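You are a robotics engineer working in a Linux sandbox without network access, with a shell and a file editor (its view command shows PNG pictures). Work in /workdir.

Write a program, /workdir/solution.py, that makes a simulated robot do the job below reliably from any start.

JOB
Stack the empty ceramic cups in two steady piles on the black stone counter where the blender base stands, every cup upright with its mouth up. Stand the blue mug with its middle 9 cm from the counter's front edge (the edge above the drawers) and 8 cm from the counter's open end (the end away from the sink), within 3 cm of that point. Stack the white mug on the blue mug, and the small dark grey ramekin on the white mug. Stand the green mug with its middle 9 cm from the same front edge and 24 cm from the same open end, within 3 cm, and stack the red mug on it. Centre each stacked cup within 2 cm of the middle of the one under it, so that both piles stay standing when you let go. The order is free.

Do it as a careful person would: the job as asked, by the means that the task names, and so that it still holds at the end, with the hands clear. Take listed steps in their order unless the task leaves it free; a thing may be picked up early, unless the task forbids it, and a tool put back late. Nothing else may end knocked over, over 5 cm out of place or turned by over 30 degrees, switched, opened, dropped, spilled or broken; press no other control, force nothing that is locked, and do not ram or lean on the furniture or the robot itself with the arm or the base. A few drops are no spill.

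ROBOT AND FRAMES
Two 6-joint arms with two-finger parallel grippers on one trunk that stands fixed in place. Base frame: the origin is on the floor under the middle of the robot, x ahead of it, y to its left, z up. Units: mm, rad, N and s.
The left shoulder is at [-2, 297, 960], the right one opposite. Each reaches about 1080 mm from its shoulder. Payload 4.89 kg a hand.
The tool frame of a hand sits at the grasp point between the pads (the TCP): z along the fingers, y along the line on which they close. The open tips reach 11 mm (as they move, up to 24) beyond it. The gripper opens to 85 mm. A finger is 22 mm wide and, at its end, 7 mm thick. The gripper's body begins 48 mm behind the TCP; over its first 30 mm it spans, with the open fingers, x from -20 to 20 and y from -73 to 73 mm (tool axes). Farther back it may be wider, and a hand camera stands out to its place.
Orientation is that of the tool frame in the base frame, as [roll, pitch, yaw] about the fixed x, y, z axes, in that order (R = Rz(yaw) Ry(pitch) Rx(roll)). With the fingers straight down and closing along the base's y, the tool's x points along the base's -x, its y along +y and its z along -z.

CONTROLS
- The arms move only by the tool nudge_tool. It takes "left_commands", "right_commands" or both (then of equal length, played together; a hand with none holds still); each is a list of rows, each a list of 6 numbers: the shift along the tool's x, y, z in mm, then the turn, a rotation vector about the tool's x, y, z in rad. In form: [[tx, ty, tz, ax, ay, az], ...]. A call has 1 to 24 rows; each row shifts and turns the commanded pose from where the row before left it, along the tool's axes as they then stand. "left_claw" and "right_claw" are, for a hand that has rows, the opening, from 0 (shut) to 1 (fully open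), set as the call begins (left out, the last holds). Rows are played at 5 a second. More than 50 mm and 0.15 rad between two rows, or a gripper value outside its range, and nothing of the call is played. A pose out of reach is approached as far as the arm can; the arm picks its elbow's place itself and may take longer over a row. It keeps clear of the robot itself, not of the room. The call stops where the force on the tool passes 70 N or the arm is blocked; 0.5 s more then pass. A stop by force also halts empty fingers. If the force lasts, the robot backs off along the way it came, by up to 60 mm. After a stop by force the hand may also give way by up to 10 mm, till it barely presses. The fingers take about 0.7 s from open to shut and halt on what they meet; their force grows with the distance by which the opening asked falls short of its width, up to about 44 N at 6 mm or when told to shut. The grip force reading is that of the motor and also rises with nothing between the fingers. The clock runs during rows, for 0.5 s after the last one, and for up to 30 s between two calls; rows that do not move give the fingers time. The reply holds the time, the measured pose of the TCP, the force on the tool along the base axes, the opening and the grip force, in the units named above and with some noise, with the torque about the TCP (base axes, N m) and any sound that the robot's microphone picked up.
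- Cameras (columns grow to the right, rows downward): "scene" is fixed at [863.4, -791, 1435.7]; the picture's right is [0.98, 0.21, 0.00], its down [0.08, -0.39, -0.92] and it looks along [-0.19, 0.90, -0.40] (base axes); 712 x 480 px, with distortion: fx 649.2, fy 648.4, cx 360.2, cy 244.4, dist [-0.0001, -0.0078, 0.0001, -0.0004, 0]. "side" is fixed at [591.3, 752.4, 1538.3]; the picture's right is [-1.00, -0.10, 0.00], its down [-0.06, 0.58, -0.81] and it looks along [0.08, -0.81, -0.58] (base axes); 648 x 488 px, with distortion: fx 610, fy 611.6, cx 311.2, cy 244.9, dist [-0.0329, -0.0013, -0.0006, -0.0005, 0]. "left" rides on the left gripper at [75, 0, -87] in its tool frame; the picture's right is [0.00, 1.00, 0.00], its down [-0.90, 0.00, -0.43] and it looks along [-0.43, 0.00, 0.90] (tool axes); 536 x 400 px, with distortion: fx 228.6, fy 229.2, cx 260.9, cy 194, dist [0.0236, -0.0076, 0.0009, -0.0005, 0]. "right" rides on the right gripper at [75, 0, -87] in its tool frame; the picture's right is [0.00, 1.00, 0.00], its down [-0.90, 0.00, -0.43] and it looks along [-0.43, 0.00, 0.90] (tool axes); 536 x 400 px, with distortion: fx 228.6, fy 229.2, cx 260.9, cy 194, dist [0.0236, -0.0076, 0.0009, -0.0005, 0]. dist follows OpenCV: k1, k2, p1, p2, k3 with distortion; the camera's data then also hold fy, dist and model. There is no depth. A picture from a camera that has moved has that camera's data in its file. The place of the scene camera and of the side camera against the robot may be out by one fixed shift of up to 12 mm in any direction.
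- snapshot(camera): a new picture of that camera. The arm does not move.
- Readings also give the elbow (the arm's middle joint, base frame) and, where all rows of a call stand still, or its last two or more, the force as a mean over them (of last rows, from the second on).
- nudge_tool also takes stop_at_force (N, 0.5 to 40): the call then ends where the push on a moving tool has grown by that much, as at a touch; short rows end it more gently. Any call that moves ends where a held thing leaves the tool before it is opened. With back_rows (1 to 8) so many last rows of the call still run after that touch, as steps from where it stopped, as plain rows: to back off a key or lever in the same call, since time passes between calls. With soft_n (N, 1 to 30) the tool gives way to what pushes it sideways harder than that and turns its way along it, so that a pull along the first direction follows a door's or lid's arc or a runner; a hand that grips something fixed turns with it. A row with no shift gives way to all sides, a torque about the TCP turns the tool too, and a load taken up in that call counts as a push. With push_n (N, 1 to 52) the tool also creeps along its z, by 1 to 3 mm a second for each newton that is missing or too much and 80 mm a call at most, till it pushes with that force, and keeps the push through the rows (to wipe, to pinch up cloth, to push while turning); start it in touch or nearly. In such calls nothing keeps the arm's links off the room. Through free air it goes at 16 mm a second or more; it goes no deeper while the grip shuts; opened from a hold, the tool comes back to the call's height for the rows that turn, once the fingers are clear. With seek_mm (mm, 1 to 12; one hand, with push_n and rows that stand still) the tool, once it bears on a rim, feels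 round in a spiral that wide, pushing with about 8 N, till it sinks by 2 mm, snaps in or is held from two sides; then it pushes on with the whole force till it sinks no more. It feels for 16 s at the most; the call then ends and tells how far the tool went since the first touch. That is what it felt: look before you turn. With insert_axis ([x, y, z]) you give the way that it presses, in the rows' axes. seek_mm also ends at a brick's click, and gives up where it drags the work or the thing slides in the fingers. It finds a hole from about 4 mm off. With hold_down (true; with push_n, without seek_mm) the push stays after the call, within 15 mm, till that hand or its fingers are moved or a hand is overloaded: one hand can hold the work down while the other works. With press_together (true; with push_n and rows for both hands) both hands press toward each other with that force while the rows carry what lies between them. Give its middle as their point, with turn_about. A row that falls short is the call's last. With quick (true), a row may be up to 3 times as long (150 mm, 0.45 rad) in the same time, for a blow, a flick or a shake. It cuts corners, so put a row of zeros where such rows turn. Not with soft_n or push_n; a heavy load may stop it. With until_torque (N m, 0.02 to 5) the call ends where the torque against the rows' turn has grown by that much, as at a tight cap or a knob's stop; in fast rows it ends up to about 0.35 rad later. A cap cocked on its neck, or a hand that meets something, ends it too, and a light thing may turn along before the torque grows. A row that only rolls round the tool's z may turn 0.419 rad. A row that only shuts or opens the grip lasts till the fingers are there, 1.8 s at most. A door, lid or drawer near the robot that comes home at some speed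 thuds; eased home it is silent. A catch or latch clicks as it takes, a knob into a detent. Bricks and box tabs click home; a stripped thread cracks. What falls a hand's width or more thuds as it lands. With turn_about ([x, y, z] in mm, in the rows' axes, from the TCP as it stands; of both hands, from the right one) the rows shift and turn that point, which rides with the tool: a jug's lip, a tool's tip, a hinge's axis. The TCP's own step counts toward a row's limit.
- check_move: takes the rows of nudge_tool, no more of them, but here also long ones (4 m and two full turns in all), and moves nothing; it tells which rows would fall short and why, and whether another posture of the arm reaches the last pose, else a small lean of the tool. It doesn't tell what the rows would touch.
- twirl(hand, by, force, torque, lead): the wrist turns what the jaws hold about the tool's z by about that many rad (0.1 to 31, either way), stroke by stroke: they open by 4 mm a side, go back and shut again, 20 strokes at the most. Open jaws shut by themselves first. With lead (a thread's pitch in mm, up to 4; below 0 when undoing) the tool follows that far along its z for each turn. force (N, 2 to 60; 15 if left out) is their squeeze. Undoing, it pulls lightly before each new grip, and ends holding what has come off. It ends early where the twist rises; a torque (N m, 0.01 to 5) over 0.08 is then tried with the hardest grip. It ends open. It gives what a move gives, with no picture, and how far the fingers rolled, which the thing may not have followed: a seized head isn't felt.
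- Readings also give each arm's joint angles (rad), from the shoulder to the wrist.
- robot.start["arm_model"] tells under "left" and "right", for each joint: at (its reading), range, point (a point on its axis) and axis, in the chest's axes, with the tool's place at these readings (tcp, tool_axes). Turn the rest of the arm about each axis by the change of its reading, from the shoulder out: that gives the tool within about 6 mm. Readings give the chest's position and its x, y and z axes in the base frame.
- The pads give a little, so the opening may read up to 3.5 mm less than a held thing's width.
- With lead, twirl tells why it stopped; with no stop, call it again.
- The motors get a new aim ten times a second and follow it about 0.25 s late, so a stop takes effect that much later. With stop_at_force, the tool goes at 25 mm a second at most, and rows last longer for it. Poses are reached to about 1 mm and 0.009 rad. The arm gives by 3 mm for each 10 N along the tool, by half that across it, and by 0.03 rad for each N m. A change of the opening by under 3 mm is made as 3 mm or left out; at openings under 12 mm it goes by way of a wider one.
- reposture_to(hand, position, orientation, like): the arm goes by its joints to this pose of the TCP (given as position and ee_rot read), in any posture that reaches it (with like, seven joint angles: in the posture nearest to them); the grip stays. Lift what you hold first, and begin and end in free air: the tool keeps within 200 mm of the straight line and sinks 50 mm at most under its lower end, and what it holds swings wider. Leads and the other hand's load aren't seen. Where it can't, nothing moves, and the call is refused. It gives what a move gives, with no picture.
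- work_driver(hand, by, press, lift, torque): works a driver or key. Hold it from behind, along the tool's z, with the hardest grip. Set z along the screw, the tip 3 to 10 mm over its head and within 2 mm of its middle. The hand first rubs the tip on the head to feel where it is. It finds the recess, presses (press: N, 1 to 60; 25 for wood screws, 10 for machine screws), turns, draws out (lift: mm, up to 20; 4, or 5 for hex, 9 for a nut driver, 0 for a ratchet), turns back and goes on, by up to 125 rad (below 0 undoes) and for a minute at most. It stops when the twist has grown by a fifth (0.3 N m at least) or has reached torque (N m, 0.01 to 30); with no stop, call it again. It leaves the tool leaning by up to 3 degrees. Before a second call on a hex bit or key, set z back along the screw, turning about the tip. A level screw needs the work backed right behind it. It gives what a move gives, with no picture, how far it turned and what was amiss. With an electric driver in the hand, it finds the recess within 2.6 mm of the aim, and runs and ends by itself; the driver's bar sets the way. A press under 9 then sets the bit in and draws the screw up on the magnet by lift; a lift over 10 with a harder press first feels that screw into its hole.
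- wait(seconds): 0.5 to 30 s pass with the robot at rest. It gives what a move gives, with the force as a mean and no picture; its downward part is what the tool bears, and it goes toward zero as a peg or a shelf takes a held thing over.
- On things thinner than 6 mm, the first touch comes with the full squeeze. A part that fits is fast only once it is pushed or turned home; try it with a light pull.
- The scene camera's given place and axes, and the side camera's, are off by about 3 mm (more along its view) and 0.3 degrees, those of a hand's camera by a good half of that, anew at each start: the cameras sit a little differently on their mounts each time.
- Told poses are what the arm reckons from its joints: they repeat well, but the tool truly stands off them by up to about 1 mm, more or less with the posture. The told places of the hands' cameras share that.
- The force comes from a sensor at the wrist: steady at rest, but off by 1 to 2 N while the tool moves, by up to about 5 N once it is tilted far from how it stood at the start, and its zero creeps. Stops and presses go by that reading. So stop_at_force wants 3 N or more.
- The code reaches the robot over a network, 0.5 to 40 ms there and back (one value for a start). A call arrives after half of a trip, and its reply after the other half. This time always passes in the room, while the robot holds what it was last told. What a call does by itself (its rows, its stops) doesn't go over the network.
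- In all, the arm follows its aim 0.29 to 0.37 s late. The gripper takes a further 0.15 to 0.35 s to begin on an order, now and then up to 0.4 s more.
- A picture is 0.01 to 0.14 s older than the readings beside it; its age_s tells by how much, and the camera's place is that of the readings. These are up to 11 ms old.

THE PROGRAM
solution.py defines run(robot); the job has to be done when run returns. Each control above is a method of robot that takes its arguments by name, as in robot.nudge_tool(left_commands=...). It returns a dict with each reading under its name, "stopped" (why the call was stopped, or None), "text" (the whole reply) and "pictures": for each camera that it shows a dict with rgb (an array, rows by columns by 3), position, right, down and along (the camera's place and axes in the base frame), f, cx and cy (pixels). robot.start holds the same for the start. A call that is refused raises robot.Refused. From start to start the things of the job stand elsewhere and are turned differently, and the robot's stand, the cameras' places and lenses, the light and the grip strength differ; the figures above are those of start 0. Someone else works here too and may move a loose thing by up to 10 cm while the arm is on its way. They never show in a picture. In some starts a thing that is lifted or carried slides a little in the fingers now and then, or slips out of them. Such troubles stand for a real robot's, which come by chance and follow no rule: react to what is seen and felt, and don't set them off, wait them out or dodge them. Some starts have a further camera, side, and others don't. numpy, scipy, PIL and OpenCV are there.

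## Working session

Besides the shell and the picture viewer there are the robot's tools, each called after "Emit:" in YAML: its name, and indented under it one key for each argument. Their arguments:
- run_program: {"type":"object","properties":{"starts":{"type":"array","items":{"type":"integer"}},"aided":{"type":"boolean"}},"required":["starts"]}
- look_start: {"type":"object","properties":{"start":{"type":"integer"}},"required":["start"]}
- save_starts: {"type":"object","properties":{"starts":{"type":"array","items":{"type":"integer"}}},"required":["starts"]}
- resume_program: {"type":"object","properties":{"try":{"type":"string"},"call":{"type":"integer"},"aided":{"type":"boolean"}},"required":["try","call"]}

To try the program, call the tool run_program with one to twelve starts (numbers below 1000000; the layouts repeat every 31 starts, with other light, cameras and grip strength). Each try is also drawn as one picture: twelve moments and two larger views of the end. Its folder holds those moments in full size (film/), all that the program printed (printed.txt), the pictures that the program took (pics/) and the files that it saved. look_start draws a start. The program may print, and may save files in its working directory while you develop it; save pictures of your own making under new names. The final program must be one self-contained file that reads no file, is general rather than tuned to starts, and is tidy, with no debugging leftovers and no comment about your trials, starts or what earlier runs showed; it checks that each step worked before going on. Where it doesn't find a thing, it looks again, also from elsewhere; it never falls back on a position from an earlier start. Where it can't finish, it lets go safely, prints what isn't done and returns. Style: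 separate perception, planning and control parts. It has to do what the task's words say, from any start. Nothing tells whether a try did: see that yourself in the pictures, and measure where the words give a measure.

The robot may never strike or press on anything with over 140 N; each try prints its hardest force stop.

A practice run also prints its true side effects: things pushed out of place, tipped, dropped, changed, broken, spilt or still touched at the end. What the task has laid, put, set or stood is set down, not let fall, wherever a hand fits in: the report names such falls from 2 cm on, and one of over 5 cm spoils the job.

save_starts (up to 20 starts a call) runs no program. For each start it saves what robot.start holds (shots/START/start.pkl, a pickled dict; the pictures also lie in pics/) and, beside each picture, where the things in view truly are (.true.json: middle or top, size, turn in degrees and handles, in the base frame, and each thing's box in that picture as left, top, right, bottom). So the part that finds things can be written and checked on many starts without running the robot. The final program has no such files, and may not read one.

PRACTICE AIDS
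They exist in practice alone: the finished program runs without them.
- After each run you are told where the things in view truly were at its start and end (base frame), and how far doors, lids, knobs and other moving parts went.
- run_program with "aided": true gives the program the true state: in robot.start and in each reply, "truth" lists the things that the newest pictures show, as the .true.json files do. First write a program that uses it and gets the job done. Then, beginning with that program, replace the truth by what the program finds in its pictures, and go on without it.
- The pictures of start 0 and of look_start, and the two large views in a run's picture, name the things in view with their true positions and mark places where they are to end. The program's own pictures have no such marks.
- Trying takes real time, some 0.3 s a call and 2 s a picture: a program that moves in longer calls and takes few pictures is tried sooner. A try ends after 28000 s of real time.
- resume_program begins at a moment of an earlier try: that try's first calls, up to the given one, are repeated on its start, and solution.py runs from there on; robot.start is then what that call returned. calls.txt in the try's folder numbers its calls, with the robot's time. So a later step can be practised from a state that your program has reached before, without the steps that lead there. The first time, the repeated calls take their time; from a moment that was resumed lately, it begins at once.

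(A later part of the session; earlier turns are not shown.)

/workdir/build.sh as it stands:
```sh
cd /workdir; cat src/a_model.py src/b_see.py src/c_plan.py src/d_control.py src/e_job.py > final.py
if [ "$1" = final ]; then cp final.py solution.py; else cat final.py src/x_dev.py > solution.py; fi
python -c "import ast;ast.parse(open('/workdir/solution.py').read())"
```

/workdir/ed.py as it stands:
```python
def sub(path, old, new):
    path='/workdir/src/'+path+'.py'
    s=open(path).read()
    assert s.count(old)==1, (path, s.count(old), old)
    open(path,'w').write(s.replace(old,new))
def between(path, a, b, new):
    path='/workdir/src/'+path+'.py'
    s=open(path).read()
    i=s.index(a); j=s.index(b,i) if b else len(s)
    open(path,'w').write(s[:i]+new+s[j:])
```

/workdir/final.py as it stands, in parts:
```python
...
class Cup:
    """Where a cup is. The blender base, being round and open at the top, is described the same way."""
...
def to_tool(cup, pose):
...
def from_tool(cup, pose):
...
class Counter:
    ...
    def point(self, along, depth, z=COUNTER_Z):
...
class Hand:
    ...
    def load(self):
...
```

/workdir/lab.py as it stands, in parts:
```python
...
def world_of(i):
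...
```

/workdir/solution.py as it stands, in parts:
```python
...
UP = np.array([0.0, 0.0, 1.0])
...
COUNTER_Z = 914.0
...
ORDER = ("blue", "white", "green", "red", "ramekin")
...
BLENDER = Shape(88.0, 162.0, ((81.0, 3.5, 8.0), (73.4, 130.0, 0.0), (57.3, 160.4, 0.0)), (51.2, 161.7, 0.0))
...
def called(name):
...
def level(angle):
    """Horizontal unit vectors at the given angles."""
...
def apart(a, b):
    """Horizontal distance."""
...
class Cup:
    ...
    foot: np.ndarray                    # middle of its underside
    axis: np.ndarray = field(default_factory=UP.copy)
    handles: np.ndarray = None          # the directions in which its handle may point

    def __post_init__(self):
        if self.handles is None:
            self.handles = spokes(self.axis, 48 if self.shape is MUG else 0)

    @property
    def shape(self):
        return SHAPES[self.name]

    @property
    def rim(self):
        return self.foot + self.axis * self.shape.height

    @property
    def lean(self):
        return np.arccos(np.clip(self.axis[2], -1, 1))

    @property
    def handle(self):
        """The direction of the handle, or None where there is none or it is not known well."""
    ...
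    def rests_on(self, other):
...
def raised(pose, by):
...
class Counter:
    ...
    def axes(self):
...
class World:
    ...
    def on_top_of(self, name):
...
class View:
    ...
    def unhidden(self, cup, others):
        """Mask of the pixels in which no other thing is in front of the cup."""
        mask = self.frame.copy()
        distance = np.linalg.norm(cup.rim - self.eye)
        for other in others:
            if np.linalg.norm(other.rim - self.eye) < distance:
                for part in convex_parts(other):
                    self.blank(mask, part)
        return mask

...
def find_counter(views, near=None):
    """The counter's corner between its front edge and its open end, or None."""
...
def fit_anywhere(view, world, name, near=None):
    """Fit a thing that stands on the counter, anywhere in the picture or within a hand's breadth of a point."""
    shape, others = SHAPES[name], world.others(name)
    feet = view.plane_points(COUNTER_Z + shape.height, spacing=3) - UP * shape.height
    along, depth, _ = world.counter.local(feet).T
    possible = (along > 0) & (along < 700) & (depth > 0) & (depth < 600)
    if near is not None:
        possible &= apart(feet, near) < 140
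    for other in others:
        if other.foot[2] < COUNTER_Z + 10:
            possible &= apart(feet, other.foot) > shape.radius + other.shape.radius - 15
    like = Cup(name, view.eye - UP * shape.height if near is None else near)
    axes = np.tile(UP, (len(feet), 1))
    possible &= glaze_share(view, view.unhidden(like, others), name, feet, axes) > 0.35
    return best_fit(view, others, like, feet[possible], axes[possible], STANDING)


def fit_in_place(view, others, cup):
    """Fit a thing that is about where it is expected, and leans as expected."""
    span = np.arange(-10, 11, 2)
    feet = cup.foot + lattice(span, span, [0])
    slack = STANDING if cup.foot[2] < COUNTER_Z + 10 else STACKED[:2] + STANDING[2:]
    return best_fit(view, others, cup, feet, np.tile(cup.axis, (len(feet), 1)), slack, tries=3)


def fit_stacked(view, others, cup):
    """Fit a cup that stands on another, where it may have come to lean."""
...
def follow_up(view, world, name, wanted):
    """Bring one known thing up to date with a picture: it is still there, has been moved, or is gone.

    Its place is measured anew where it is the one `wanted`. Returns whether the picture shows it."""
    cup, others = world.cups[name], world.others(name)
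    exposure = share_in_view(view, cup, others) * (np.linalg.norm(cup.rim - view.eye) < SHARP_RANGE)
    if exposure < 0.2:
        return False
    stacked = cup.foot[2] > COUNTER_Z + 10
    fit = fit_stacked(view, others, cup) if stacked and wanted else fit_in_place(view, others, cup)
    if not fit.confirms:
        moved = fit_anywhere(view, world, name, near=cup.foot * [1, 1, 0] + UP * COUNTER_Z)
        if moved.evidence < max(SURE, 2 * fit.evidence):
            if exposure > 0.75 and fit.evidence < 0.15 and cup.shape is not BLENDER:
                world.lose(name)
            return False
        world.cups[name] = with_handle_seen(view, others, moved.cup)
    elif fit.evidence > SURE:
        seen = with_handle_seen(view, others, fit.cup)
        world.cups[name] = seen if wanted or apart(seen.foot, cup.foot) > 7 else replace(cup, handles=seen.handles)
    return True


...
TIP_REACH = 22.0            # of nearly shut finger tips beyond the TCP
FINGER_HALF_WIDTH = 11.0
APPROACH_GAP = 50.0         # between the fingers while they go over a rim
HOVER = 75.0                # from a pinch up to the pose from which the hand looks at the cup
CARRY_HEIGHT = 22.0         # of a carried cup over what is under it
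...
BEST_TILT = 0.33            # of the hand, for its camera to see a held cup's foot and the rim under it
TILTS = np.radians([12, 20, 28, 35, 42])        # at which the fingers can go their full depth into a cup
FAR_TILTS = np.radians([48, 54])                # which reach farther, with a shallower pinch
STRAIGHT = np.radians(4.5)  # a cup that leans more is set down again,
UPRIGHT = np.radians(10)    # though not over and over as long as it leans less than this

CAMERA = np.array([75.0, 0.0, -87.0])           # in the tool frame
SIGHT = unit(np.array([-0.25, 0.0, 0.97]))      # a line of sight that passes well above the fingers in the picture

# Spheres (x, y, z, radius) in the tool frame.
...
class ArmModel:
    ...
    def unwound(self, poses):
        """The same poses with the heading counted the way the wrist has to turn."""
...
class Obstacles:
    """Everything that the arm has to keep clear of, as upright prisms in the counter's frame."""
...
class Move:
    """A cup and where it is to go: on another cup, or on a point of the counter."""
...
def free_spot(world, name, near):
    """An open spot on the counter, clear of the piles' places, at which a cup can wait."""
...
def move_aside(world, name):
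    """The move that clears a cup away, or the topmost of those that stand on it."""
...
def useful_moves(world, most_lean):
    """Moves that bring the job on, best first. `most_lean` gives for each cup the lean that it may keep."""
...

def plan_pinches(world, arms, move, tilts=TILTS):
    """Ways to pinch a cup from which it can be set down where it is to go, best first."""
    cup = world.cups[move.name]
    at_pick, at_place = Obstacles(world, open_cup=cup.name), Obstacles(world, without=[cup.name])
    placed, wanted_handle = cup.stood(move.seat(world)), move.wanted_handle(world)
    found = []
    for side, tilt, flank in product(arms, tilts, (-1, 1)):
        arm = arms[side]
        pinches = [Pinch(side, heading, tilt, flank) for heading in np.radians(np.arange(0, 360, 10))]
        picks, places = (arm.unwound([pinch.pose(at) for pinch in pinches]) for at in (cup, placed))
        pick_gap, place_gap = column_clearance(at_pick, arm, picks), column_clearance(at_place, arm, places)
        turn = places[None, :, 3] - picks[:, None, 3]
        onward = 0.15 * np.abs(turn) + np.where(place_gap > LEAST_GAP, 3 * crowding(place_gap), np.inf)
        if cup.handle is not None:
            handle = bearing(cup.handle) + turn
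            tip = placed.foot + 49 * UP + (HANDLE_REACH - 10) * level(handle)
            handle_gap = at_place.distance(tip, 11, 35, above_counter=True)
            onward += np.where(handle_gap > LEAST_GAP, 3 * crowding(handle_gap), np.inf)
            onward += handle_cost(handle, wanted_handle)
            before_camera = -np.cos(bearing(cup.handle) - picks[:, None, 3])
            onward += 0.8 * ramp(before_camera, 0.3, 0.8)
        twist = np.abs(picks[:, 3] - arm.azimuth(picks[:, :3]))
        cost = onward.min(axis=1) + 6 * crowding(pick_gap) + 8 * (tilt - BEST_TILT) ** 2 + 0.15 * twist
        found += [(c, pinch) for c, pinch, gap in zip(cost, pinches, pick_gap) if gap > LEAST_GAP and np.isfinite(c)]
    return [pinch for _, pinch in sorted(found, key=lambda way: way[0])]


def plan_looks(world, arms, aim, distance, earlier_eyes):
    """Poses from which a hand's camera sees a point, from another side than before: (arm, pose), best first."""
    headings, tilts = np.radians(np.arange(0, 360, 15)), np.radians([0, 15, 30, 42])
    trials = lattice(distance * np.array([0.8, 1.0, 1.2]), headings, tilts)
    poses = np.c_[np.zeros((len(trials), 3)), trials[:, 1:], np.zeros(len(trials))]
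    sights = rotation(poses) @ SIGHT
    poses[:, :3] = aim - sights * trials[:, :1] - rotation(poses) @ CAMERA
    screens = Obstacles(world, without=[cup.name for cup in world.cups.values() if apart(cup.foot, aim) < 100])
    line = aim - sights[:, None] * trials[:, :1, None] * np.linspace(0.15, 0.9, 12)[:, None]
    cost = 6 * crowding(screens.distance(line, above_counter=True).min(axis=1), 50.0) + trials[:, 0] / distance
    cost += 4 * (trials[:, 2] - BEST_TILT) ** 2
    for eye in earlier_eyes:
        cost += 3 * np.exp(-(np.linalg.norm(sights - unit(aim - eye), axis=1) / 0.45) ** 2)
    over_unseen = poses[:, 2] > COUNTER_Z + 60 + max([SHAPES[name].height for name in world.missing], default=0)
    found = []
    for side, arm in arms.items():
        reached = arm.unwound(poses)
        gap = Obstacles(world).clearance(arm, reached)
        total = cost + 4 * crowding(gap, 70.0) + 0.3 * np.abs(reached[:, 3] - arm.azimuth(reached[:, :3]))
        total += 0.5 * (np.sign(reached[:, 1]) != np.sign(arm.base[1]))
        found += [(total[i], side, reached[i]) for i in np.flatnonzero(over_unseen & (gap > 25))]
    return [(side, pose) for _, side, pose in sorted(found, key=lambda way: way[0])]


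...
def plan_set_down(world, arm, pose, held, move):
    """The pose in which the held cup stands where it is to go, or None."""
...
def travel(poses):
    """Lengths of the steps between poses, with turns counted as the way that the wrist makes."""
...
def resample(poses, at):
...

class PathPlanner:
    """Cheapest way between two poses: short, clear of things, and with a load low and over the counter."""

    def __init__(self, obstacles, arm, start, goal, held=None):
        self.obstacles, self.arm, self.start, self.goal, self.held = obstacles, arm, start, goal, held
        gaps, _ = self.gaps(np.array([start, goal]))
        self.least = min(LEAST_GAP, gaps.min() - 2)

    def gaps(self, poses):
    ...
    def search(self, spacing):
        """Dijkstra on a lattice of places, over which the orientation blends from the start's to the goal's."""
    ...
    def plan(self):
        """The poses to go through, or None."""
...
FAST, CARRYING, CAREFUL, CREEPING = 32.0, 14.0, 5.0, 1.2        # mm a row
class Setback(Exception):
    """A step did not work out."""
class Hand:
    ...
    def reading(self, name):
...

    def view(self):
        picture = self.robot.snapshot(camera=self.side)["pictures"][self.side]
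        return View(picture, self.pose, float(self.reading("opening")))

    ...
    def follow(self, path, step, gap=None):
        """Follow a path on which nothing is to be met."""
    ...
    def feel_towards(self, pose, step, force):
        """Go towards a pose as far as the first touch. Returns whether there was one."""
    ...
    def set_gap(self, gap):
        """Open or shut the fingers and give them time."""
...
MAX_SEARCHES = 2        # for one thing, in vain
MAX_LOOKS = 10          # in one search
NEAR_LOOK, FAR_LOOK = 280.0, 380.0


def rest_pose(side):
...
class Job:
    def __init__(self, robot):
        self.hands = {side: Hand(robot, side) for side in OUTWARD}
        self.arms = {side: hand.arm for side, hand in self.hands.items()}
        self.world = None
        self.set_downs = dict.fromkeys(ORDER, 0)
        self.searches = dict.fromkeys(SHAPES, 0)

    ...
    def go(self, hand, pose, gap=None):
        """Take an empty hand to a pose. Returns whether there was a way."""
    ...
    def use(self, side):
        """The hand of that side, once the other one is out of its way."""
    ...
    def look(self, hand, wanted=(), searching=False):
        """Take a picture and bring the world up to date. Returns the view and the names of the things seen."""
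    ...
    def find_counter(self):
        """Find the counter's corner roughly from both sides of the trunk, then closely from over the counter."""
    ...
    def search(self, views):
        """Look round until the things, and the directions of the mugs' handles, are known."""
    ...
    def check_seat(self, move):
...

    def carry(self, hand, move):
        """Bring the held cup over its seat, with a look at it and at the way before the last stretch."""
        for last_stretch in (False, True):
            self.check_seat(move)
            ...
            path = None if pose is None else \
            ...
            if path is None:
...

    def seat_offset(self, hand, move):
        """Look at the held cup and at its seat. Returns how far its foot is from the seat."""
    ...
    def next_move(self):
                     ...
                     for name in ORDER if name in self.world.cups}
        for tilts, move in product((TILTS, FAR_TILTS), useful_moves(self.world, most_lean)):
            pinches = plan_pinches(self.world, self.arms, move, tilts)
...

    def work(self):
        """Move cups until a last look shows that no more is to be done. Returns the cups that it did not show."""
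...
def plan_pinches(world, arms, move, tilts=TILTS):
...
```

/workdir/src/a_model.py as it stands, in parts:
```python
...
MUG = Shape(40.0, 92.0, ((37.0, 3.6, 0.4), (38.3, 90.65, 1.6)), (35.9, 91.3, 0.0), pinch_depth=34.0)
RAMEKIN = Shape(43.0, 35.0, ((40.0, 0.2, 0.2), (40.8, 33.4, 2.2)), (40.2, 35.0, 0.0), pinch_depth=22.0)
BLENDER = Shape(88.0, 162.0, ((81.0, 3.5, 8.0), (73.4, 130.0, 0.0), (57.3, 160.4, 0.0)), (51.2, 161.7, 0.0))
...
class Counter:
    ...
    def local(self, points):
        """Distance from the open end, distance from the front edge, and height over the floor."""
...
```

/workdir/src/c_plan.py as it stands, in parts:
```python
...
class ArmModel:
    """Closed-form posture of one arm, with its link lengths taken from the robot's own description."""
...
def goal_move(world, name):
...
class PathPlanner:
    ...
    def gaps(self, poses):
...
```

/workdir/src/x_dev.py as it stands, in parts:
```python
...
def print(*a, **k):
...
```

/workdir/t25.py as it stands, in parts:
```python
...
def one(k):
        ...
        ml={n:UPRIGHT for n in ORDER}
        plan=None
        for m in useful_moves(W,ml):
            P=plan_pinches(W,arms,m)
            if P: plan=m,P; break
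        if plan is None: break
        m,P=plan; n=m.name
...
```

View /workdir/v/a.png

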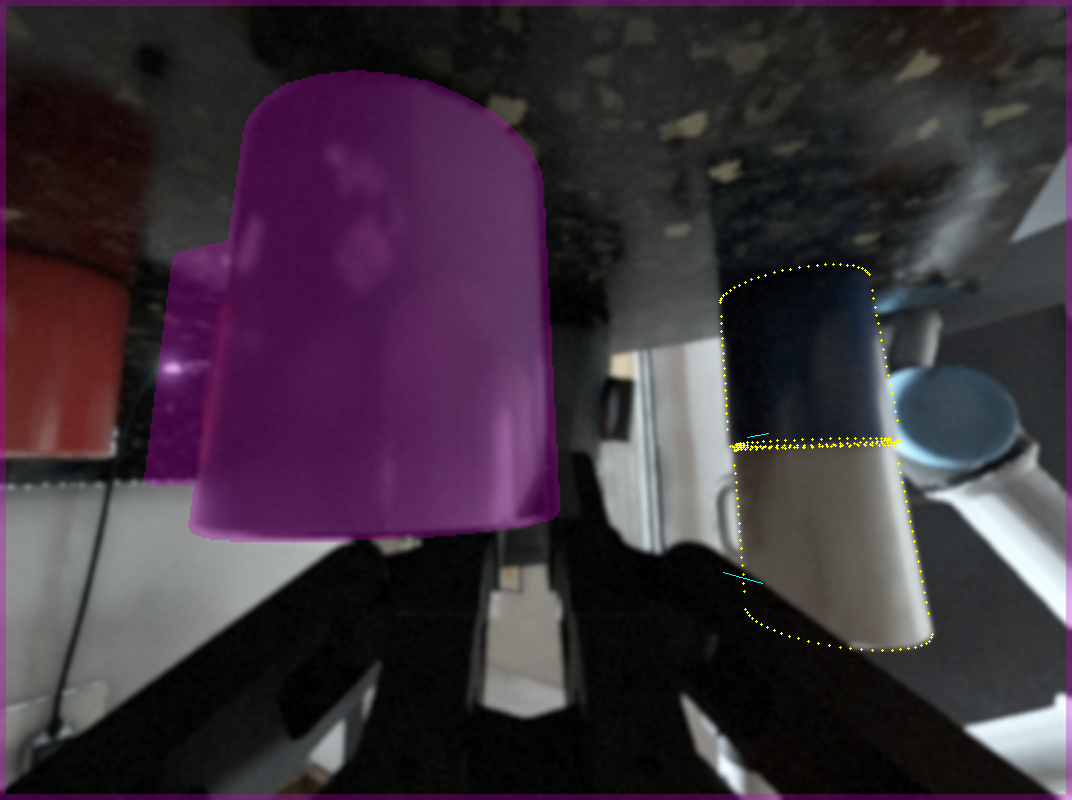

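```bash
cd /workdir && cat > t28.py <<'E'
exec(open('lab.py').read())
import glob
for d in sorted(glob.glob('runs/0[01][023789]_*')):
    seq=[]
    for f in sorted(glob.glob(d+'/v*.pkl')):
        x=pickle.load(open(f,'rb'))
        if len(x)<6: continue
        if x[5]:
            c=Cup(*x[5]); h=max((c.rim-np.array([s*11,0,22]))@c.axis for s in (-1,1))
            if not seq or seq[-1][0]!=c.name or seq[-1][2]: seq.append([c.name,[],False])
            seq[-1][1].append((int(round(h)),round(x[3])))
        elif seq: seq[-1][2]=True
    for n,H,_ in seq:
        if min(h for h,_ in H)<H[0][0]-5: print(d[5:],n,[h for h,_ in H],[g for _,g in H])
E
python t28.py
```

```text
008_start12 ramekin [21, 11, 12, 11] [6, 6, 6, 6]
008_start9 red [34, 31, 29, 28] [8, 8, 8, 8]
012_start2001 ramekin [22, 24, 15, 13, 18, 21] [7, 5, 5, 5, 5, 5]
012_start3010 green [34, 22, 21, 20, 19] [7, 7, 7, 7, 7]
013_start47 green [21, 8, 7, 6] [5, 5, 5, 5]
013_start71 red [22, 12] [6, 6]
```

```bash
cd /workdir && cat > e7.py <<'E'
from ed import *
sub('b_see','''            if np.linalg.norm(other.rim - self.eye) < distance:
''','''            if np.linalg.norm(other.rim - self.eye) < distance or other.rests_on(cup):
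''')
sub('b_see','''            if exposure > 0.75 and fit.evidence < 0.15 and cup.shape is not BLENDER:
''','''            if exposure > 0.75 and fit.evidence < 0.15 and cup.shape is not BLENDER and not world.on_top_of(name):
''')
sub('c_plan','''TILTS = np.radians([12, 20, 28, 35, 42])        # at which the fingers can go their full depth into a cup
FAR_TILTS = np.radians([48, 54])                # which reach farther, with a shallower pinch
STRAIGHT = np.radians(4.5)  # a cup that leans more is set down again,
UPRIGHT = np.radians(10)    # though not over and over as long as it leans less than this
''','''STRAIGHT = np.radians(4.5)  # a cup that leans more is set down again,
UPRIGHT = np.radians(10)    # though not over and over as long as it leans less than this

TILTS = np.radians([12, 20, 28, 35, 42])        # at which the fingers can go their full depth into a cup
FAR_TILTS = np.radians([48, 54])                # which reach farther, but with a pinch too shallow to lift high
''')
sub('c_plan','''def plan_pinches(world, arms, move, tilts=TILTS):
''','''def plan_pinches(world, arms, move, tilts):
''')
sub('c_plan','''def plan_looks(''','''def plan_move(world, arms, most_lean):
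    """The next move and the pinches for it, or None. A cup that is too far for a good pinch is fetched nearer."""
    moves = list(useful_moves(world, most_lean))
    fetches = [move_aside(world, move.name) for move in moves]
    fetches = [move for move in fetches if apart(move.spot, world.cups[move.name].foot) > 40]
    for move, tilts in [*product(moves, [TILTS]), *product(fetches, [FAR_TILTS])]:
        pinches = plan_pinches(world, arms, move, tilts)
        if pinches:
            return move, pinches
    return None


def plan_looks(''')
sub('c_plan','''class PathPlanner:''','''def up_to_next_look(path):
    """The part of a carrying path before the load goes up or arrives, or None where no such look is due."""
    poses, length = resample(path, np.linspace(0, 1, 100)), travel(path).sum()
    gone = np.linspace(0, length, 100)
    not_yet_there = gone < length - 120
    still_low = np.cumprod(poses[:, 2] < poses[0, 2] + 15) > 0
    for part in (not_yet_there & still_low, not_yet_there):
        if gone[part].max(initial=0) > 60:
            return poses[part]
    return None


class PathPlanner:''')
sub('d_control','''    def view(self):''','''    @property
    def hold_lost(self):
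        """How much less deep than in a fresh pinch the finger tips are in the held cup."""
        tips = np.array([[side * FINGER_HALF_WIDTH, 0, TIP_REACH] for side in (-1, 1)])
        return self.held.shape.pinch_depth - np.max((self.held.rim - tips) @ self.held.axis)

    def view(self):''')
between('e_job','''    def carry(self''','''    def seat_offset(''','''    def check_hold(self, hand, move):
        """A cup that has slid in the fingers is not lifted onto a pile, but set down and taken anew."""
        about_to_rise = move.onto is not None and hand.load.foot[2] < COUNTER_Z + 50
        if about_to_rise and hand.hold_lost > MAX_SLIDE and self.retakes[move.name] < MAX_RETAKES:
            self.retakes[move.name] += 1
            raise Setback(f"{called(move.name)} has slid in the fingers")

    def carry(self, hand, move):
        """Bring the held cup over its seat, with looks at it and at the way."""
        for looks_left in (2, 1, 0):
            self.check_seat(move)
            self.check_hold(hand, move)
            pose = plan_set_down(self.world, hand.arm, hand.pose, hand.held, move)
            path = None if pose is None else \\
                PathPlanner(Obstacles(self.world), hand.arm, hand.pose, raised(pose, CARRY_HEIGHT), hand.held).plan()
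            if path is None:
                raise Setback(f"there is no way for {called(move.name)}")
            part = up_to_next_look(path) if looks_left else None
            if part is None:
                return hand.follow(path[1:], CARRYING)
            hand.follow(part, CARRYING)
            self.look(hand)

''')
sub('e_job','''MAX_LOOKS = 10          # in one search
''','''MAX_LOOKS = 10          # in one search
MAX_RETAKES = 2         # of one cup
MAX_SLIDE = 8.0         # in the fingers
''')
sub('e_job','''        self.searches = dict''','''        self.retakes = dict.fromkeys(ORDER, 0)
        self.searches = dict''')
between('e_job','''        for tilts, move in product(''','''    def work(''','''        return plan_move(self.world, self.arms, most_lean)

''')
E
python e7.py; sh build.sh; cat >> solution.py <<'E'

def run(robot):
    job = Job(robot); job.search([job.find_counter()]); W = job.world
    P = plan_pinches(W, job.arms, Move('ramekin', spot=W.cups['ramekin'].foot), TILTS); p = P[0]
    hand = job.use(p.side); job.go(hand, raised(p.pose(W.cups['ramekin']), HOVER), APPROACH_GAP); job.look(hand, ['ramekin'])
    c = W.cups['ramekin']; print('foot', c.foot)
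    hand.set_gap(0.0)
    for off in (0, 62):
        q = hand.arm.unwound(np.r_[c.foot + level(np.array(p.heading + np.pi / 2)) * off * -p.flank + UP * 75, p.heading, 0, 0])
        hand.follow([q], CAREFUL); job.look(hand)
        print(off, hand.feel_towards(raised(q, -60), CREEPING, 4.0), hand.pose[2] - COUNTER_Z, hand.reading('force'))
        hand.follow([q], CAREFUL)
E
```

```text
(no output)
```

Emit:
run_program:
  starts: [37]
  aided: true

```text
start 37: the program ran to its end; ended at 103 s after 34 calls; force stops 0; side effects: none; picture: runs/014_start37/film.png
truly, at the start (base frame, mm): mug middle [745.0, -16.0, 960.0], turned 135.0 degrees; left counter top [686.0, 78.0, 914.0], turned -45.0 degrees; mug middle [675.0, -143.0, 960.0], turned 135.0 degrees; ramekin middle [743.0, 388.0, 932.0], turned 152.0 degrees; mug middle [894.0, -55.0, 960.0], turned 56.0 degrees; mug middle [867.0, 105.0, 960.0], turned 135.0 degrees; blender dial middle [530.0, 116.0, 977.0], turned to 0.0 degrees (shut 0.0, open 100.0); blender base middle [608.0, 156.0, 995.0], turned -63.0 degrees
truly, at the end (base frame, mm): mug middle [745.0, -16.0, 960.0], turned 135.0 degrees; left counter top [686.0, 78.0, 914.0], turned -45.0 degrees; mug middle [675.0, -143.0, 960.0], turned 135.0 degrees; ramekin middle [743.0, 388.0, 932.0], turned 152.0 degrees; mug middle [894.0, -55.0, 960.0], turned 56.0 degrees; mug middle [867.0, 105.0, 960.0], turned 135.0 degrees; blender base cord middle [877.0, 259.0, 1002.0]; blender base middle [608.0, 156.0, 995.0], turned -63.0 degrees; blender dial middle [530.0, 116.0, 977.0], turned to 0.0 degrees (shut 0.0, open 100.0); blender base plug middle [961.0, 286.0, 1238.0], turned -45.0 degrees; right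 gym ring middle [793.0, 578.0, 767.0], turned to 0.0 degrees (shut -40.0, open 40.0); corner chest top drawer middle [655.0, 23.0, 770.0], slid to 0.0 (shut 0.0, open 420.0)
truly, parts that move: blender dial turns from 0 (shut) to 100 (open) degrees: 0 at the start, 0 to 0 on the way, 0 at the end; faucet spout turns from -70 (shut) to 70 (open) degrees: -42 at the start, -42 to -42 on the way, -42 at the end; right gym ring turns from -40 (shut) to 40 (open) degrees: 0 at the start, 0 to 0 on the way, 0 at the end; corner chest top drawer slides from 0 (shut) to 420 (open) mm: 0 at the start, 0 to 0 on the way, 0 at the end
foot [742.6 388.7 914.5]
0 True 28.0 [-0.1  0.1  1.1]
62 True 23.700000000000045 [0.4 0.2 0.3]
```

```bash
cd /workdir && sed -i 's/pinch_depth=22.0/pinch_depth=25.0/' src/a_model.py && python - <<'E'
s=open('/workdir/t25.py').read()
a=s.index("        plan=None"); b=s.index("        if plan is None: break")
open('/workdir/t25.py','w').write(s[:a]+"        plan=plan_move(W,arms,ml)\n"+s[b:])
E
sed -i 's/plan_pinches(W,arms,m)/plan_pinches(W,arms,m,TILTS)/' t14.py; python t25.py '[296,41,87,109]'; sh build.sh; cat >> solution.py <<'E'

_pp = plan_pinches
def plan_pinches(world, arms, move, tilts):
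    far = move.name == 'green' and world.counter.local(world.cups['green'].foot)[1] > 330
    return [] if far and tilts is TILTS else _pp(world, arms, move, tilts)
E
```

```text
(296, 16, 'green', array([474., 427.]), [], ['red aside'])
4 0
```

Emit:
run_program:
  starts: [12,2001,71,66]
  aided: true

```text
start 12: the program ran to its end; ended at 252 s after 115 calls; force stops 0; side effects: none; picture: runs/015_start12/film.png
truly, at the start (base frame, mm): mug middle [745.0, -50.0, 960.0], turned 41.0 degrees; left counter top [686.0, 78.0, 914.0], turned -45.0 degrees; mug middle [692.0, -157.0, 960.0], turned 135.0 degrees; ramekin middle [725.0, 359.0, 932.0], turned -141.0 degrees; mug middle [914.0, -44.0, 960.0], turned 135.0 degrees; mug middle [875.0, 113.0, 960.0], turned 135.0 degrees; blender dial middle [530.0, 116.0, 977.0], turned to 0.0 degrees (shut 0.0, open 100.0); blender base middle [608.0, 156.0, 995.0], turned -63.0 degrees
truly, at the end (base frame, mm): mug middle [453.0, 56.0, 960.0], turned 138.0 degrees; left counter top [686.0, 78.0, 914.0], turned -45.0 degrees; mug middle [454.0, 55.0, 1049.0], turned 132.0 degrees; ramekin middle [445.0, 43.0, 1113.0], turned -134.0 degrees; mug middle [914.0, -44.0, 960.0], turned 135.0 degrees; mug middle [758.0, -7.0, 960.0], turned 131.0 degrees
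truly, parts that move: blender dial turns from 0 (shut) to 100 (open) degrees: 0 at the start, 0 to 0 on the way, 0 at the end; faucet spout turns from -70 (shut) to 70 (open) degrees: -42 at the start, -42 to -42 on the way, -42 at the end; corner chest top drawer slides from 0 (shut) to 420 (open) mm: 0 at the start, 0 to 0 on the way, 0 at the end; corner chest second drawer slides from 0 (shut) to 420 (open) mm: 0 at the start, 0 to 0 on the way, 0 at the end; right gym ring turns from -40 (shut) to 40 (open) degrees: 0 at the start, 0 to 0 on the way, 0 at the end
Not done: these cups are not in their places: green, red

start 2001: the program ran to its end; ended at 377 s after 176 calls; force stops 0; side effects: none; picture: runs/015_start2001/film.png
truly, at the start (base frame, mm): mug middle [745.0, -16.0, 960.0], turned 135.0 degrees; left counter top [686.0, 78.0, 914.0], turned -45.0 degrees; mug middle [686.0, -154.0, 960.0], turned 135.0 degrees; ramekin middle [735.0, 364.0, 932.0], turned -70.0 degrees; mug middle [895.0, -38.0, 960.0], turned -54.0 degrees; mug middle [831.0, 87.0, 960.0], turned 135.0 degrees; blender base middle [608.0, 156.0, 995.0], turned -63.0 degrees; blender dial middle [530.0, 116.0, 977.0], turned to 0.0 degrees (shut 0.0, open 100.0); blender base cord middle [877.0, 259.0, 1002.0]
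truly, at the end (base frame, mm): mug middle [453.0, 58.0, 960.0], turned 136.0 degrees; left counter top [686.0, 78.0, 914.0], turned -45.0 degrees; mug middle [454.0, 58.0, 1049.0], turned 134.0 degrees; ramekin middle [443.0, 45.0, 1113.0], turned -70.0 degrees; mug middle [574.0, -67.0, 960.0], turned 92.0 degrees; mug middle [571.0, -60.0, 1049.0], turned 119.0 degrees
truly, parts that move: blender dial turns from 0 (shut) to 100 (open) degrees: 0 at the start, 0 to 0 on the way, 0 at the end; faucet spout turns from -70 (shut) to 70 (open) degrees: -42 at the start, -42 to -42 on the way, -42 at the end; corner chest top drawer slides from 0 (shut) to 420 (open) mm: 0 at the start, 0 to 0 on the way, 0 at the end; corner chest second drawer slides from 0 (shut) to 420 (open) mm: 0 at the start, 0 to 0 on the way, 0 at the end; right gym ring turns from -40 (shut) to 40 (open) degrees: 0 at the start, 0 to 0 on the way, 0 at the end
Done: both piles stand.

start 71: the program ran to its end; ended at 252 s after 108 calls; force stops 0; side effects: none; picture: runs/015_start71/film.png
truly, at the start (base frame, mm): mug middle [815.0, -16.0, 960.0], turned 135.0 degrees; mug middle [749.0, -142.0, 960.0], turned 135.0 degrees; ramekin middle [747.0, 332.0, 932.0], turned -55.0 degrees; mug middle [983.0, -30.0, 960.0], turned 169.0 degrees; mug middle [931.0, 91.0, 960.0], turned 135.0 degrees; blender dial middle [601.0, 116.0, 977.0], turned to 0.0 degrees (shut 0.0, open 100.0); blender base middle [679.0, 156.0, 995.0], turned -63.0 degrees
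truly, at the end (base frame, mm): mug middle [515.0, 59.0, 960.0], turned 169.0 degrees; left counter top [757.0, 78.0, 914.0], turned -45.0 degrees; mug middle [525.0, 55.0, 1049.0], turned 129.0 degrees; ramekin middle [512.0, 44.0, 1113.0], turned -52.0 degrees; mug middle [983.0, -30.0, 960.0], turned 169.0 degrees; mug middle [816.0, -15.0, 960.0], turned 148.0 degrees
truly, parts that move: blender dial turns from 0 (shut) to 100 (open) degrees: 0 at the start, 0 to 0 on the way, 0 at the end; faucet spout turns from -70 (shut) to 70 (open) degrees: -42 at the start, -42 to -42 on the way, -42 at the end; corner chest top drawer slides from 0 (shut) to 420 (open) mm: 0 at the start, 0 to 0 on the way, 0 at the end; corner chest second drawer slides from 0 (shut) to 420 (open) mm: 0 at the start, 0 to 0 on the way, 0 at the end; right gym ring turns from -40 (shut) to 40 (open) degrees: 0 at the start, 0 to 0 on the way, 0 at the end
Setback: the blue mug has been moved.
Not done: these cups are not in their places: green, red

start 66: the program ran to its end; ended at 297 s after 130 calls; force stops 0; side effects: none; picture: runs/015_start66/film.png
truly, at the start (base frame, mm): mug middle [825.0, -37.0, 960.0], turned -111.0 degrees; left counter top [757.0, 78.0, 914.0], turned -45.0 degrees; mug middle [763.0, -178.0, 960.0], turned 135.0 degrees; ramekin middle [824.0, 368.0, 932.0], turned 16.0 degrees; mug middle [980.0, -84.0, 960.0], turned 33.0 degrees; mug middle [937.0, 81.0, 960.0], turned 135.0 degrees; blender dial middle [601.0, 116.0, 977.0], turned to 0.0 degrees (shut 0.0, open 100.0); blender base middle [679.0, 156.0, 995.0], turned -63.0 degrees
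truly, at the end (base frame, mm): mug middle [521.0, 59.0, 960.0], turned 161.0 degrees; left counter top [757.0, 78.0, 914.0], turned -45.0 degrees; mug middle [527.0, 56.0, 1049.0], turned 132.0 degrees; ramekin middle [517.0, 45.0, 1113.0], turned 15.0 degrees; mug middle [642.0, -59.0, 960.0], turned 116.0 degrees; mug middle [639.0, -57.0, 1049.0], turned 131.0 degrees
truly, parts that move: blender dial turns from 0 (shut) to 100 (open) degrees: 0 at the start, 0 to 0 on the way, 0 at the end; corner chest top drawer slides from 0 (shut) to 420 (open) mm: 0 at the start, 0 to 0 on the way, 0 at the end; faucet spout turns from -70 (shut) to 70 (open) degrees: -42 at the start, -42 to -42 on the way, -42 at the end; corner chest second drawer slides from 0 (shut) to 420 (open) mm: 0 at the start, 0 to 0 on the way, 0 at the end; right gym ring turns from -40 (shut) to 40 (open) degrees: 0 at the start, 0 to 0 on the way, 0 at the end
Done: both piles stand.
```

```bash
cd /workdir && python summ.py 'runs/015_*'; grep -h -A0 "held     ramekin" runs/015_*/log.txt | cut -c1-130 | head -20; cat > e8.py <<'E'
from ed import *
sub('a_model','''    @property
    def handle(self):''','''    @property
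    def on_counter(self):
        return self.foot[2] < COUNTER_Z + 10

    @property
    def handle(self):''')
sub('b_see','if other.foot[2] < COUNTER_Z + 10:','if other.on_counter:')
sub('b_see','STANDING if cup.foot[2] < COUNTER_Z + 10 else','STANDING if cup.on_counter else')
sub('b_see','''    stacked = cup.foot[2] > COUNTER_Z + 10
    fit = fit_stacked(view, others, cup) if stacked and wanted else fit_in_place(view, others, cup)
''','''    fit = fit_stacked(view, others, cup) if wanted and not cup.on_counter else fit_in_place(view, others, cup)
''')
sub('c_plan','''    fetches = [move_aside(world, move.name) for move in moves]
    fetches = [move for move in fetches if apart(move.spot, world.cups[move.name].foot) > 40]
''','''    fetches = [Move(cup.name, spot=free_spot(world, cup.name, cup.foot - 100 * world.counter.axes[1]))
               for cup in (world.cups[move.name] for move in moves) if cup.on_counter]
''')
E
python e8.py; sh build.sh; cat >> solution.py <<'E'

_pp = plan_pinches
def plan_pinches(world, arms, move, tilts):
    far = move.name == 'green' and world.counter.local(world.cups['green'].foot)[1] > 330
    return [] if far and tilts is TILTS else _pp(world, arms, move, tilts)
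E
```

```text
== runs/015_start12
   v19 held     white   0.39 (0.95 0.56 0.99) ok [242.4  88.1 953.4] lean 2.8 h1 moved [-3.8  0.4  1.9]
   v27 held     ramekin 0.30 (0.81 0.54 0.99) ok [ 59.  517.4 936.9] lean 7.7 h0 moved [-5.9  1.4  3. ]
   v38 held     red     0.37 (0.89 0.57 1.00) ok [343.7 264.  933.7] lean 3.6 h1 moved [-3.6  0.1  4.2]
   v42 >>> Not done: these cups are not in their places: green, red
   views 42 puts ['blue', 'white', 'ramekin', 'red'] touches 5
== runs/015_start66
   v51 >>> Done: both piles stand.
   views 51 puts ['blue', 'white', 'green', 'red', 'ramekin'] touches 5
== runs/015_start71
   v7 >>> Setback: the blue mug has been moved.
   v13 held     blue    0.34 (0.88 0.55 0.98) ok [184.5  85.9 932. ] lean 5.1 h7 moved [-6.6 -0.3  6.3]
   v20 held     white   0.38 (0.94 0.55 0.99) ok [385.5 111.5 936.1] lean 1.1 h1 moved [-3.6 -3.8  1.8]
   v31 held     ramekin 0.25 (0.68 0.57 0.99) ok [  82.2   90.3 1112.8] lean 1.7 h0 moved [-0.2 -1.   3.7]
   v32 held     ramekin 0.26 (0.72 0.55 0.98) ok [  77.9   86.3 1096.8] lean 2.3 h0 moved [-0.4  1.  -4.6]
   v37 held     red     0.34 (0.85 0.57 0.98) ok [343.5 408.2 935.7] lean 0.9 h2 moved [-3.9 -1.2  2.5]
   v38 held     red     0.36 (0.88 0.57 0.99) ok [339.1 250.  935.6] lean 2.7 h2 moved [-3.3  0.2  3.7]
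   v41 >>> Not done: these cups are not in their places: green, red
   views 41 puts ['blue', 'white', 'ramekin', 'red'] touches 4
== runs/015_start2001
   v30 held     ramekin 0.26 (0.70 0.58 0.94) ok [  68.6  199.2 1126.2] lean 2.8 h0 moved [ 0.  -0.9  4.6]
   v31 held     ramekin 0.24 (0.67 0.57 0.99) ok [  77.    89.7 1122.2] lean 3.5 h0 moved [ 0.   0.8 -6.2]
   v38 sideways force [3.4, -0.4, -2.9]
   v43 sideways force [3.9, 0.1, -0.4]
   v44 sideways force [3.7, 0.1, -0.1]
   v45 sideways force [3.5, 0.7, -4.0]
   v45 held     green   0.34 (0.80 0.63 1.00) ok [465.7 371.2 936.1] lean 5.6 h1 moved [-6.2  1.   7.7]
   v46 sideways force [4.3, 0.1, -3.1]
   v47 sideways force [4.4, 0.0, -2.7]
   v47 held     green   0.37 (0.83 0.64 0.99) ok [492.3 368.9 962.3] lean 6.0 h1 moved [-2.3 -0.7  6.2]
   v51 sideways force [3.3, -0.7, -0.2]
   v56 held     green   0.40 (0.93 0.59 0.99) ok [366.1  95.6 934. ] lean 4.7 h5 moved [-5.4  0.5  3.1]
   v68 >>> Done: both piles stand.
   views 68 puts ['blue', 'white', 'ramekin', 'red', 'green', 'green', 'red'] touches 7
      held     ramekin 0.30 (0.81 0.54 0.99) ok [ 59.  517.4 936.9] lean 7.7 h0 moved [-5.9  1.4  3. ]
--
      held     ramekin 0.25 (0.73 0.53 0.98) ok [  62.5  199.  1133.6] lean 2.5 h0 moved [-0.1  1.2 -1.6]
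--
      held     ramekin 0.23 (0.68 0.53 0.97) ok [  82.5   88.5 1115.6] lean 0.4 h0 moved [-0.  -0.1  0.6]
--
      held     ramekin 0.26 (0.73 0.53 0.98) ok [  82.9   89.7 1097.9] lean 0.9 h0 moved [-0.5 -1.1  1.1]
--
      held     ramekin 0.23 (0.69 0.53 0.97) ok [  81.2   89.8 1115.1] lean 0.5 h0 moved [ 0.7  1.3 -1.8]
--
      held     ramekin 0.26 (0.74 0.53 0.98) ok [  83.1   89.7 1097.7] lean 0.6 h0 moved [-0.8 -1.2  1.8]
--
      held     ramekin 0.29 (0.77 0.56 0.99) ok [ 59.2 521.5 937.1] lean 4.2 h0 moved [0.3 2.6 2.9]
--
      held     ramekin 0.26 (0.70 0.58 0.94) ok [  68.6  199.2 1126.2] lean 2.8 h0 moved [ 0.  -0.9  4.6]
--
      held     ramekin 0.24 (0.67 0.57 0.99) ok [  77.    89.7 1122.2] lean 3.5 h0 moved [ 0.   0.8 -6.2]
--
      held     ramekin 0.24 (0.67 0.57 0.99) ok [  78.9   89.2 1120.1] lean 0.1 h0 moved [-0.2  0.1  0.5]
--
```

Emit:
run_program:
  starts: [12,71]
  aided: true

```text
start 12: the program ran to its end; ended at 386 s after 179 calls; force stops 0; side effects: none; picture: runs/016_start12/film.png
truly, at the start (base frame, mm): mug middle [745.0, -50.0, 960.0], turned 41.0 degrees; left counter top [686.0, 78.0, 914.0], turned -45.0 degrees; mug middle [692.0, -157.0, 960.0], turned 135.0 degrees; ramekin middle [725.0, 359.0, 932.0], turned -141.0 degrees; mug middle [914.0, -44.0, 960.0], turned 135.0 degrees; mug middle [875.0, 113.0, 960.0], turned 135.0 degrees; blender dial middle [530.0, 116.0, 977.0], turned to 0.0 degrees (shut 0.0, open 100.0); blender base middle [608.0, 156.0, 995.0], turned -63.0 degrees
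truly, at the end (base frame, mm): mug middle [453.0, 56.0, 960.0], turned 139.0 degrees; left counter top [686.0, 78.0, 914.0], turned -45.0 degrees; mug middle [455.0, 54.0, 1049.0], turned 131.0 degrees; ramekin middle [445.0, 42.0, 1113.0], turned -135.0 degrees; mug middle [568.0, -58.0, 960.0], turned 123.0 degrees; mug middle [567.0, -58.0, 1049.0], turned 126.0 degrees; blender dial middle [530.0, 116.0, 977.0], turned to 0.0 degrees (shut 0.0, open 100.0)
truly, parts that move: blender dial turns from 0 (shut) to 100 (open) degrees: 0 at the start, 0 to 0 on the way, 0 at the end; faucet spout turns from -70 (shut) to 70 (open) degrees: -42 at the start, -42 to -42 on the way, -42 at the end; right gym ring turns from -40 (shut) to 40 (open) degrees: 0 at the start, 0 to 0 on the way, 0 at the end; corner chest top drawer slides from 0 (shut) to 420 (open) mm: 0 at the start, 0 to 0 on the way, 0 at the end; corner chest second drawer slides from 0 (shut) to 420 (open) mm: 0 at the start, 0 to 0 on the way, 0 at the end
Done: both piles stand.

start 71: the program ran to its end; ended at 368 s after 170 calls; force stops 0; side effects: none; picture: runs/016_start71/film.png
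truly, at the start (base frame, mm): mug middle [815.0, -16.0, 960.0], turned 135.0 degrees; mug middle [749.0, -142.0, 960.0], turned 135.0 degrees; ramekin middle [747.0, 332.0, 932.0], turned -55.0 degrees; mug middle [983.0, -30.0, 960.0], turned 169.0 degrees; mug middle [931.0, 91.0, 960.0], turned 135.0 degrees; blender dial middle [601.0, 116.0, 977.0], turned to 0.0 degrees (shut 0.0, open 100.0); blender base middle [679.0, 156.0, 995.0], turned -63.0 degrees
truly, at the end (base frame, mm): mug middle [525.0, 56.0, 960.0], turned 128.0 degrees; left counter top [757.0, 78.0, 914.0], turned -45.0 degrees; mug middle [524.0, 56.0, 1049.0], turned 131.0 degrees; ramekin middle [513.0, 44.0, 1113.0], turned -52.0 degrees; mug middle [635.0, -56.0, 960.0], turned 141.0 degrees; mug middle [635.0, -56.0, 1049.0], turned 141.0 degrees
truly, parts that move: blender dial turns from 0 (shut) to 100 (open) degrees: 0 at the start, 0 to 0 on the way, 0 at the end; faucet spout turns from -70 (shut) to 70 (open) degrees: -42 at the start, -42 to -42 on the way, -42 at the end; corner chest top drawer slides from 0 (shut) to 420 (open) mm: 0 at the start, 0 to 0 on the way, 0 at the end; corner chest second drawer slides from 0 (shut) to 420 (open) mm: 0 at the start, 0 to 0 on the way, 0 at the end; right gym ring turns from -40 (shut) to 40 (open) degrees: 0 at the start, 0 to 0 on the way, 0 at the end
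Done: both piles stand.
```

```bash
cd /workdir && python summ.py 'runs/016_*'; grep -h "held     ramekin" runs/012_*/log.txt | awk '{z=$0; sub(/.*ok \[/,"",z); sub(/\].*/,"",z); split(z,a," "); if (a[3]>1125 && a[1]*a[1]+a[2]*a[2]>140*140) print z}' | tr '\n' ';'; cat > t29.py <<'E'
exec(open('lab.py').read())
for i in (12,17,4,9,13):
    S=load(i); arms={s:ArmModel(S,s) for s in ('left','right')}; W=world_of(i); C=W.counter; h=level(np.array(np.radians(45.)))[None]
    W.cups['blue']=Cup('blue',C.point(80,90),handles=h); W.cups['white']=Cup('white',C.point(80,90,1003),handles=h)
    W.cups['green']=Cup('green',C.point(240,90),handles=h); W.cups['red']=Cup('red',C.point(240,90,1003),handles=h)
    c=W.cups['ramekin']; m=goal_move(W,'ramekin'); p=plan_pinches(W,arms,m,TILTS)[0]; W.cups.pop('ramekin')
    arm=arms[p.side]; pose=arm.unwound(p.pose(c)); held=to_tool(c,pose); d=plan_set_down(W,arm,pose,held,m)
    pl=PathPlanner(Obstacles(W),arm,raised(pose,24),raised(d,22),held); pa=pl.plan()
    print(i,p.side,np.degrees(p.heading).round(),[tuple(C.local(from_tool(held,q).foot).round().astype(int).tolist()) for q in pa],travel(pa).sum().round(),pl.gaps(resample(pa,np.linspace(0,1,100)))[0].min().round())
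E
python t29.py
```

```text
== runs/016_start12
   v13 held     blue    0.35 (0.88 0.56 0.97) ok [170.1  75.9 935.1] lean 3.8 h2 moved [-5.8  0.1  2.8]
   v46 held     green   0.46 (0.90 0.70 1.00) ok [484.1 349.9 938.3] lean 2.4 h1 moved [-5.9 -1.7  6.3]
   v66 >>> Done: both piles stand.
   views 66 puts ['blue', 'white', 'ramekin', 'red', 'green', 'green', 'red'] touches 8
== runs/016_start71
   v35 held     red     0.35 (0.87 0.57 0.99) ok [342.8 408.6 935.5] lean 1.2 h2 moved [-4.8 -1.8  3.3]
   v42 held     green   0.44 (0.86 0.71 0.99) ok [477.4 365.5 935.2] lean 1.5 h2 moved [-3.9 -2.8  6.3]
   v65 >>> Done: both piles stand.
   views 65 puts ['blue', 'white', 'ramekin', 'red', 'green', 'green', 'red'] touches 7
 192.    94.  1146.2; 194.5   91.2 1139.4; 164.8  157.6 1137.3; 198.6  100.5 1141.9; 195.1  113.3 1146.7; 195.8  106.5 1139.9; 187.4   92.6 1147.1; 190.4  128.5 1143.9; 191.4  113.1 1150.5;12 left 10.0 [(59, 516, 938), (101, 493, 938), (250, 514, 938), (313, 493, 938), (419, 260, 968), (419, 175, 1028), (356, 111, 1118), (186, 111, 1148), (80, 90, 1117)] 1040.0 22.0
17 left 10.0 [(62, 527, 938), (101, 493, 938), (250, 514, 938), (313, 493, 938), (419, 260, 968), (419, 175, 1028), (356, 111, 1118), (186, 111, 1148), (80, 90, 1117)] 1043.0 21.0
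4 left 0.0 [(72, 542, 938), (101, 535, 938), (186, 535, 938), (250, 514, 968), (356, 408, 938), (377, 302, 968), (377, 217, 1028), (292, 175, 1118), (165, 132, 1148), (80, 90, 1117)] 926.0 20.0
9 left 10.0 [(42, 463, 938), (144, 493, 938), (228, 493, 968), (250, 472, 998), (335, 387, 998), (398, 323, 938), (419, 260, 968), (419, 175, 1028), (356, 111, 1118), (186, 111, 1148), (80, 90, 1117)] 1056.0 22.0
13 left 0.0 [(35, 556, 938), (59, 535, 938), (250, 514, 968), (356, 451, 938), (377, 345, 938), (377, 217, 1028), (335, 175, 1088), (292, 175, 1118), (165, 132, 1148), (80, 90, 1117)] 992.0 6.0
```

```bash
cd /workdir && sh build.sh && echo "MAX_SLIDE = -10.0; MAX_RETAKES = 1" >> solution.py
```

```text
(no output)
```

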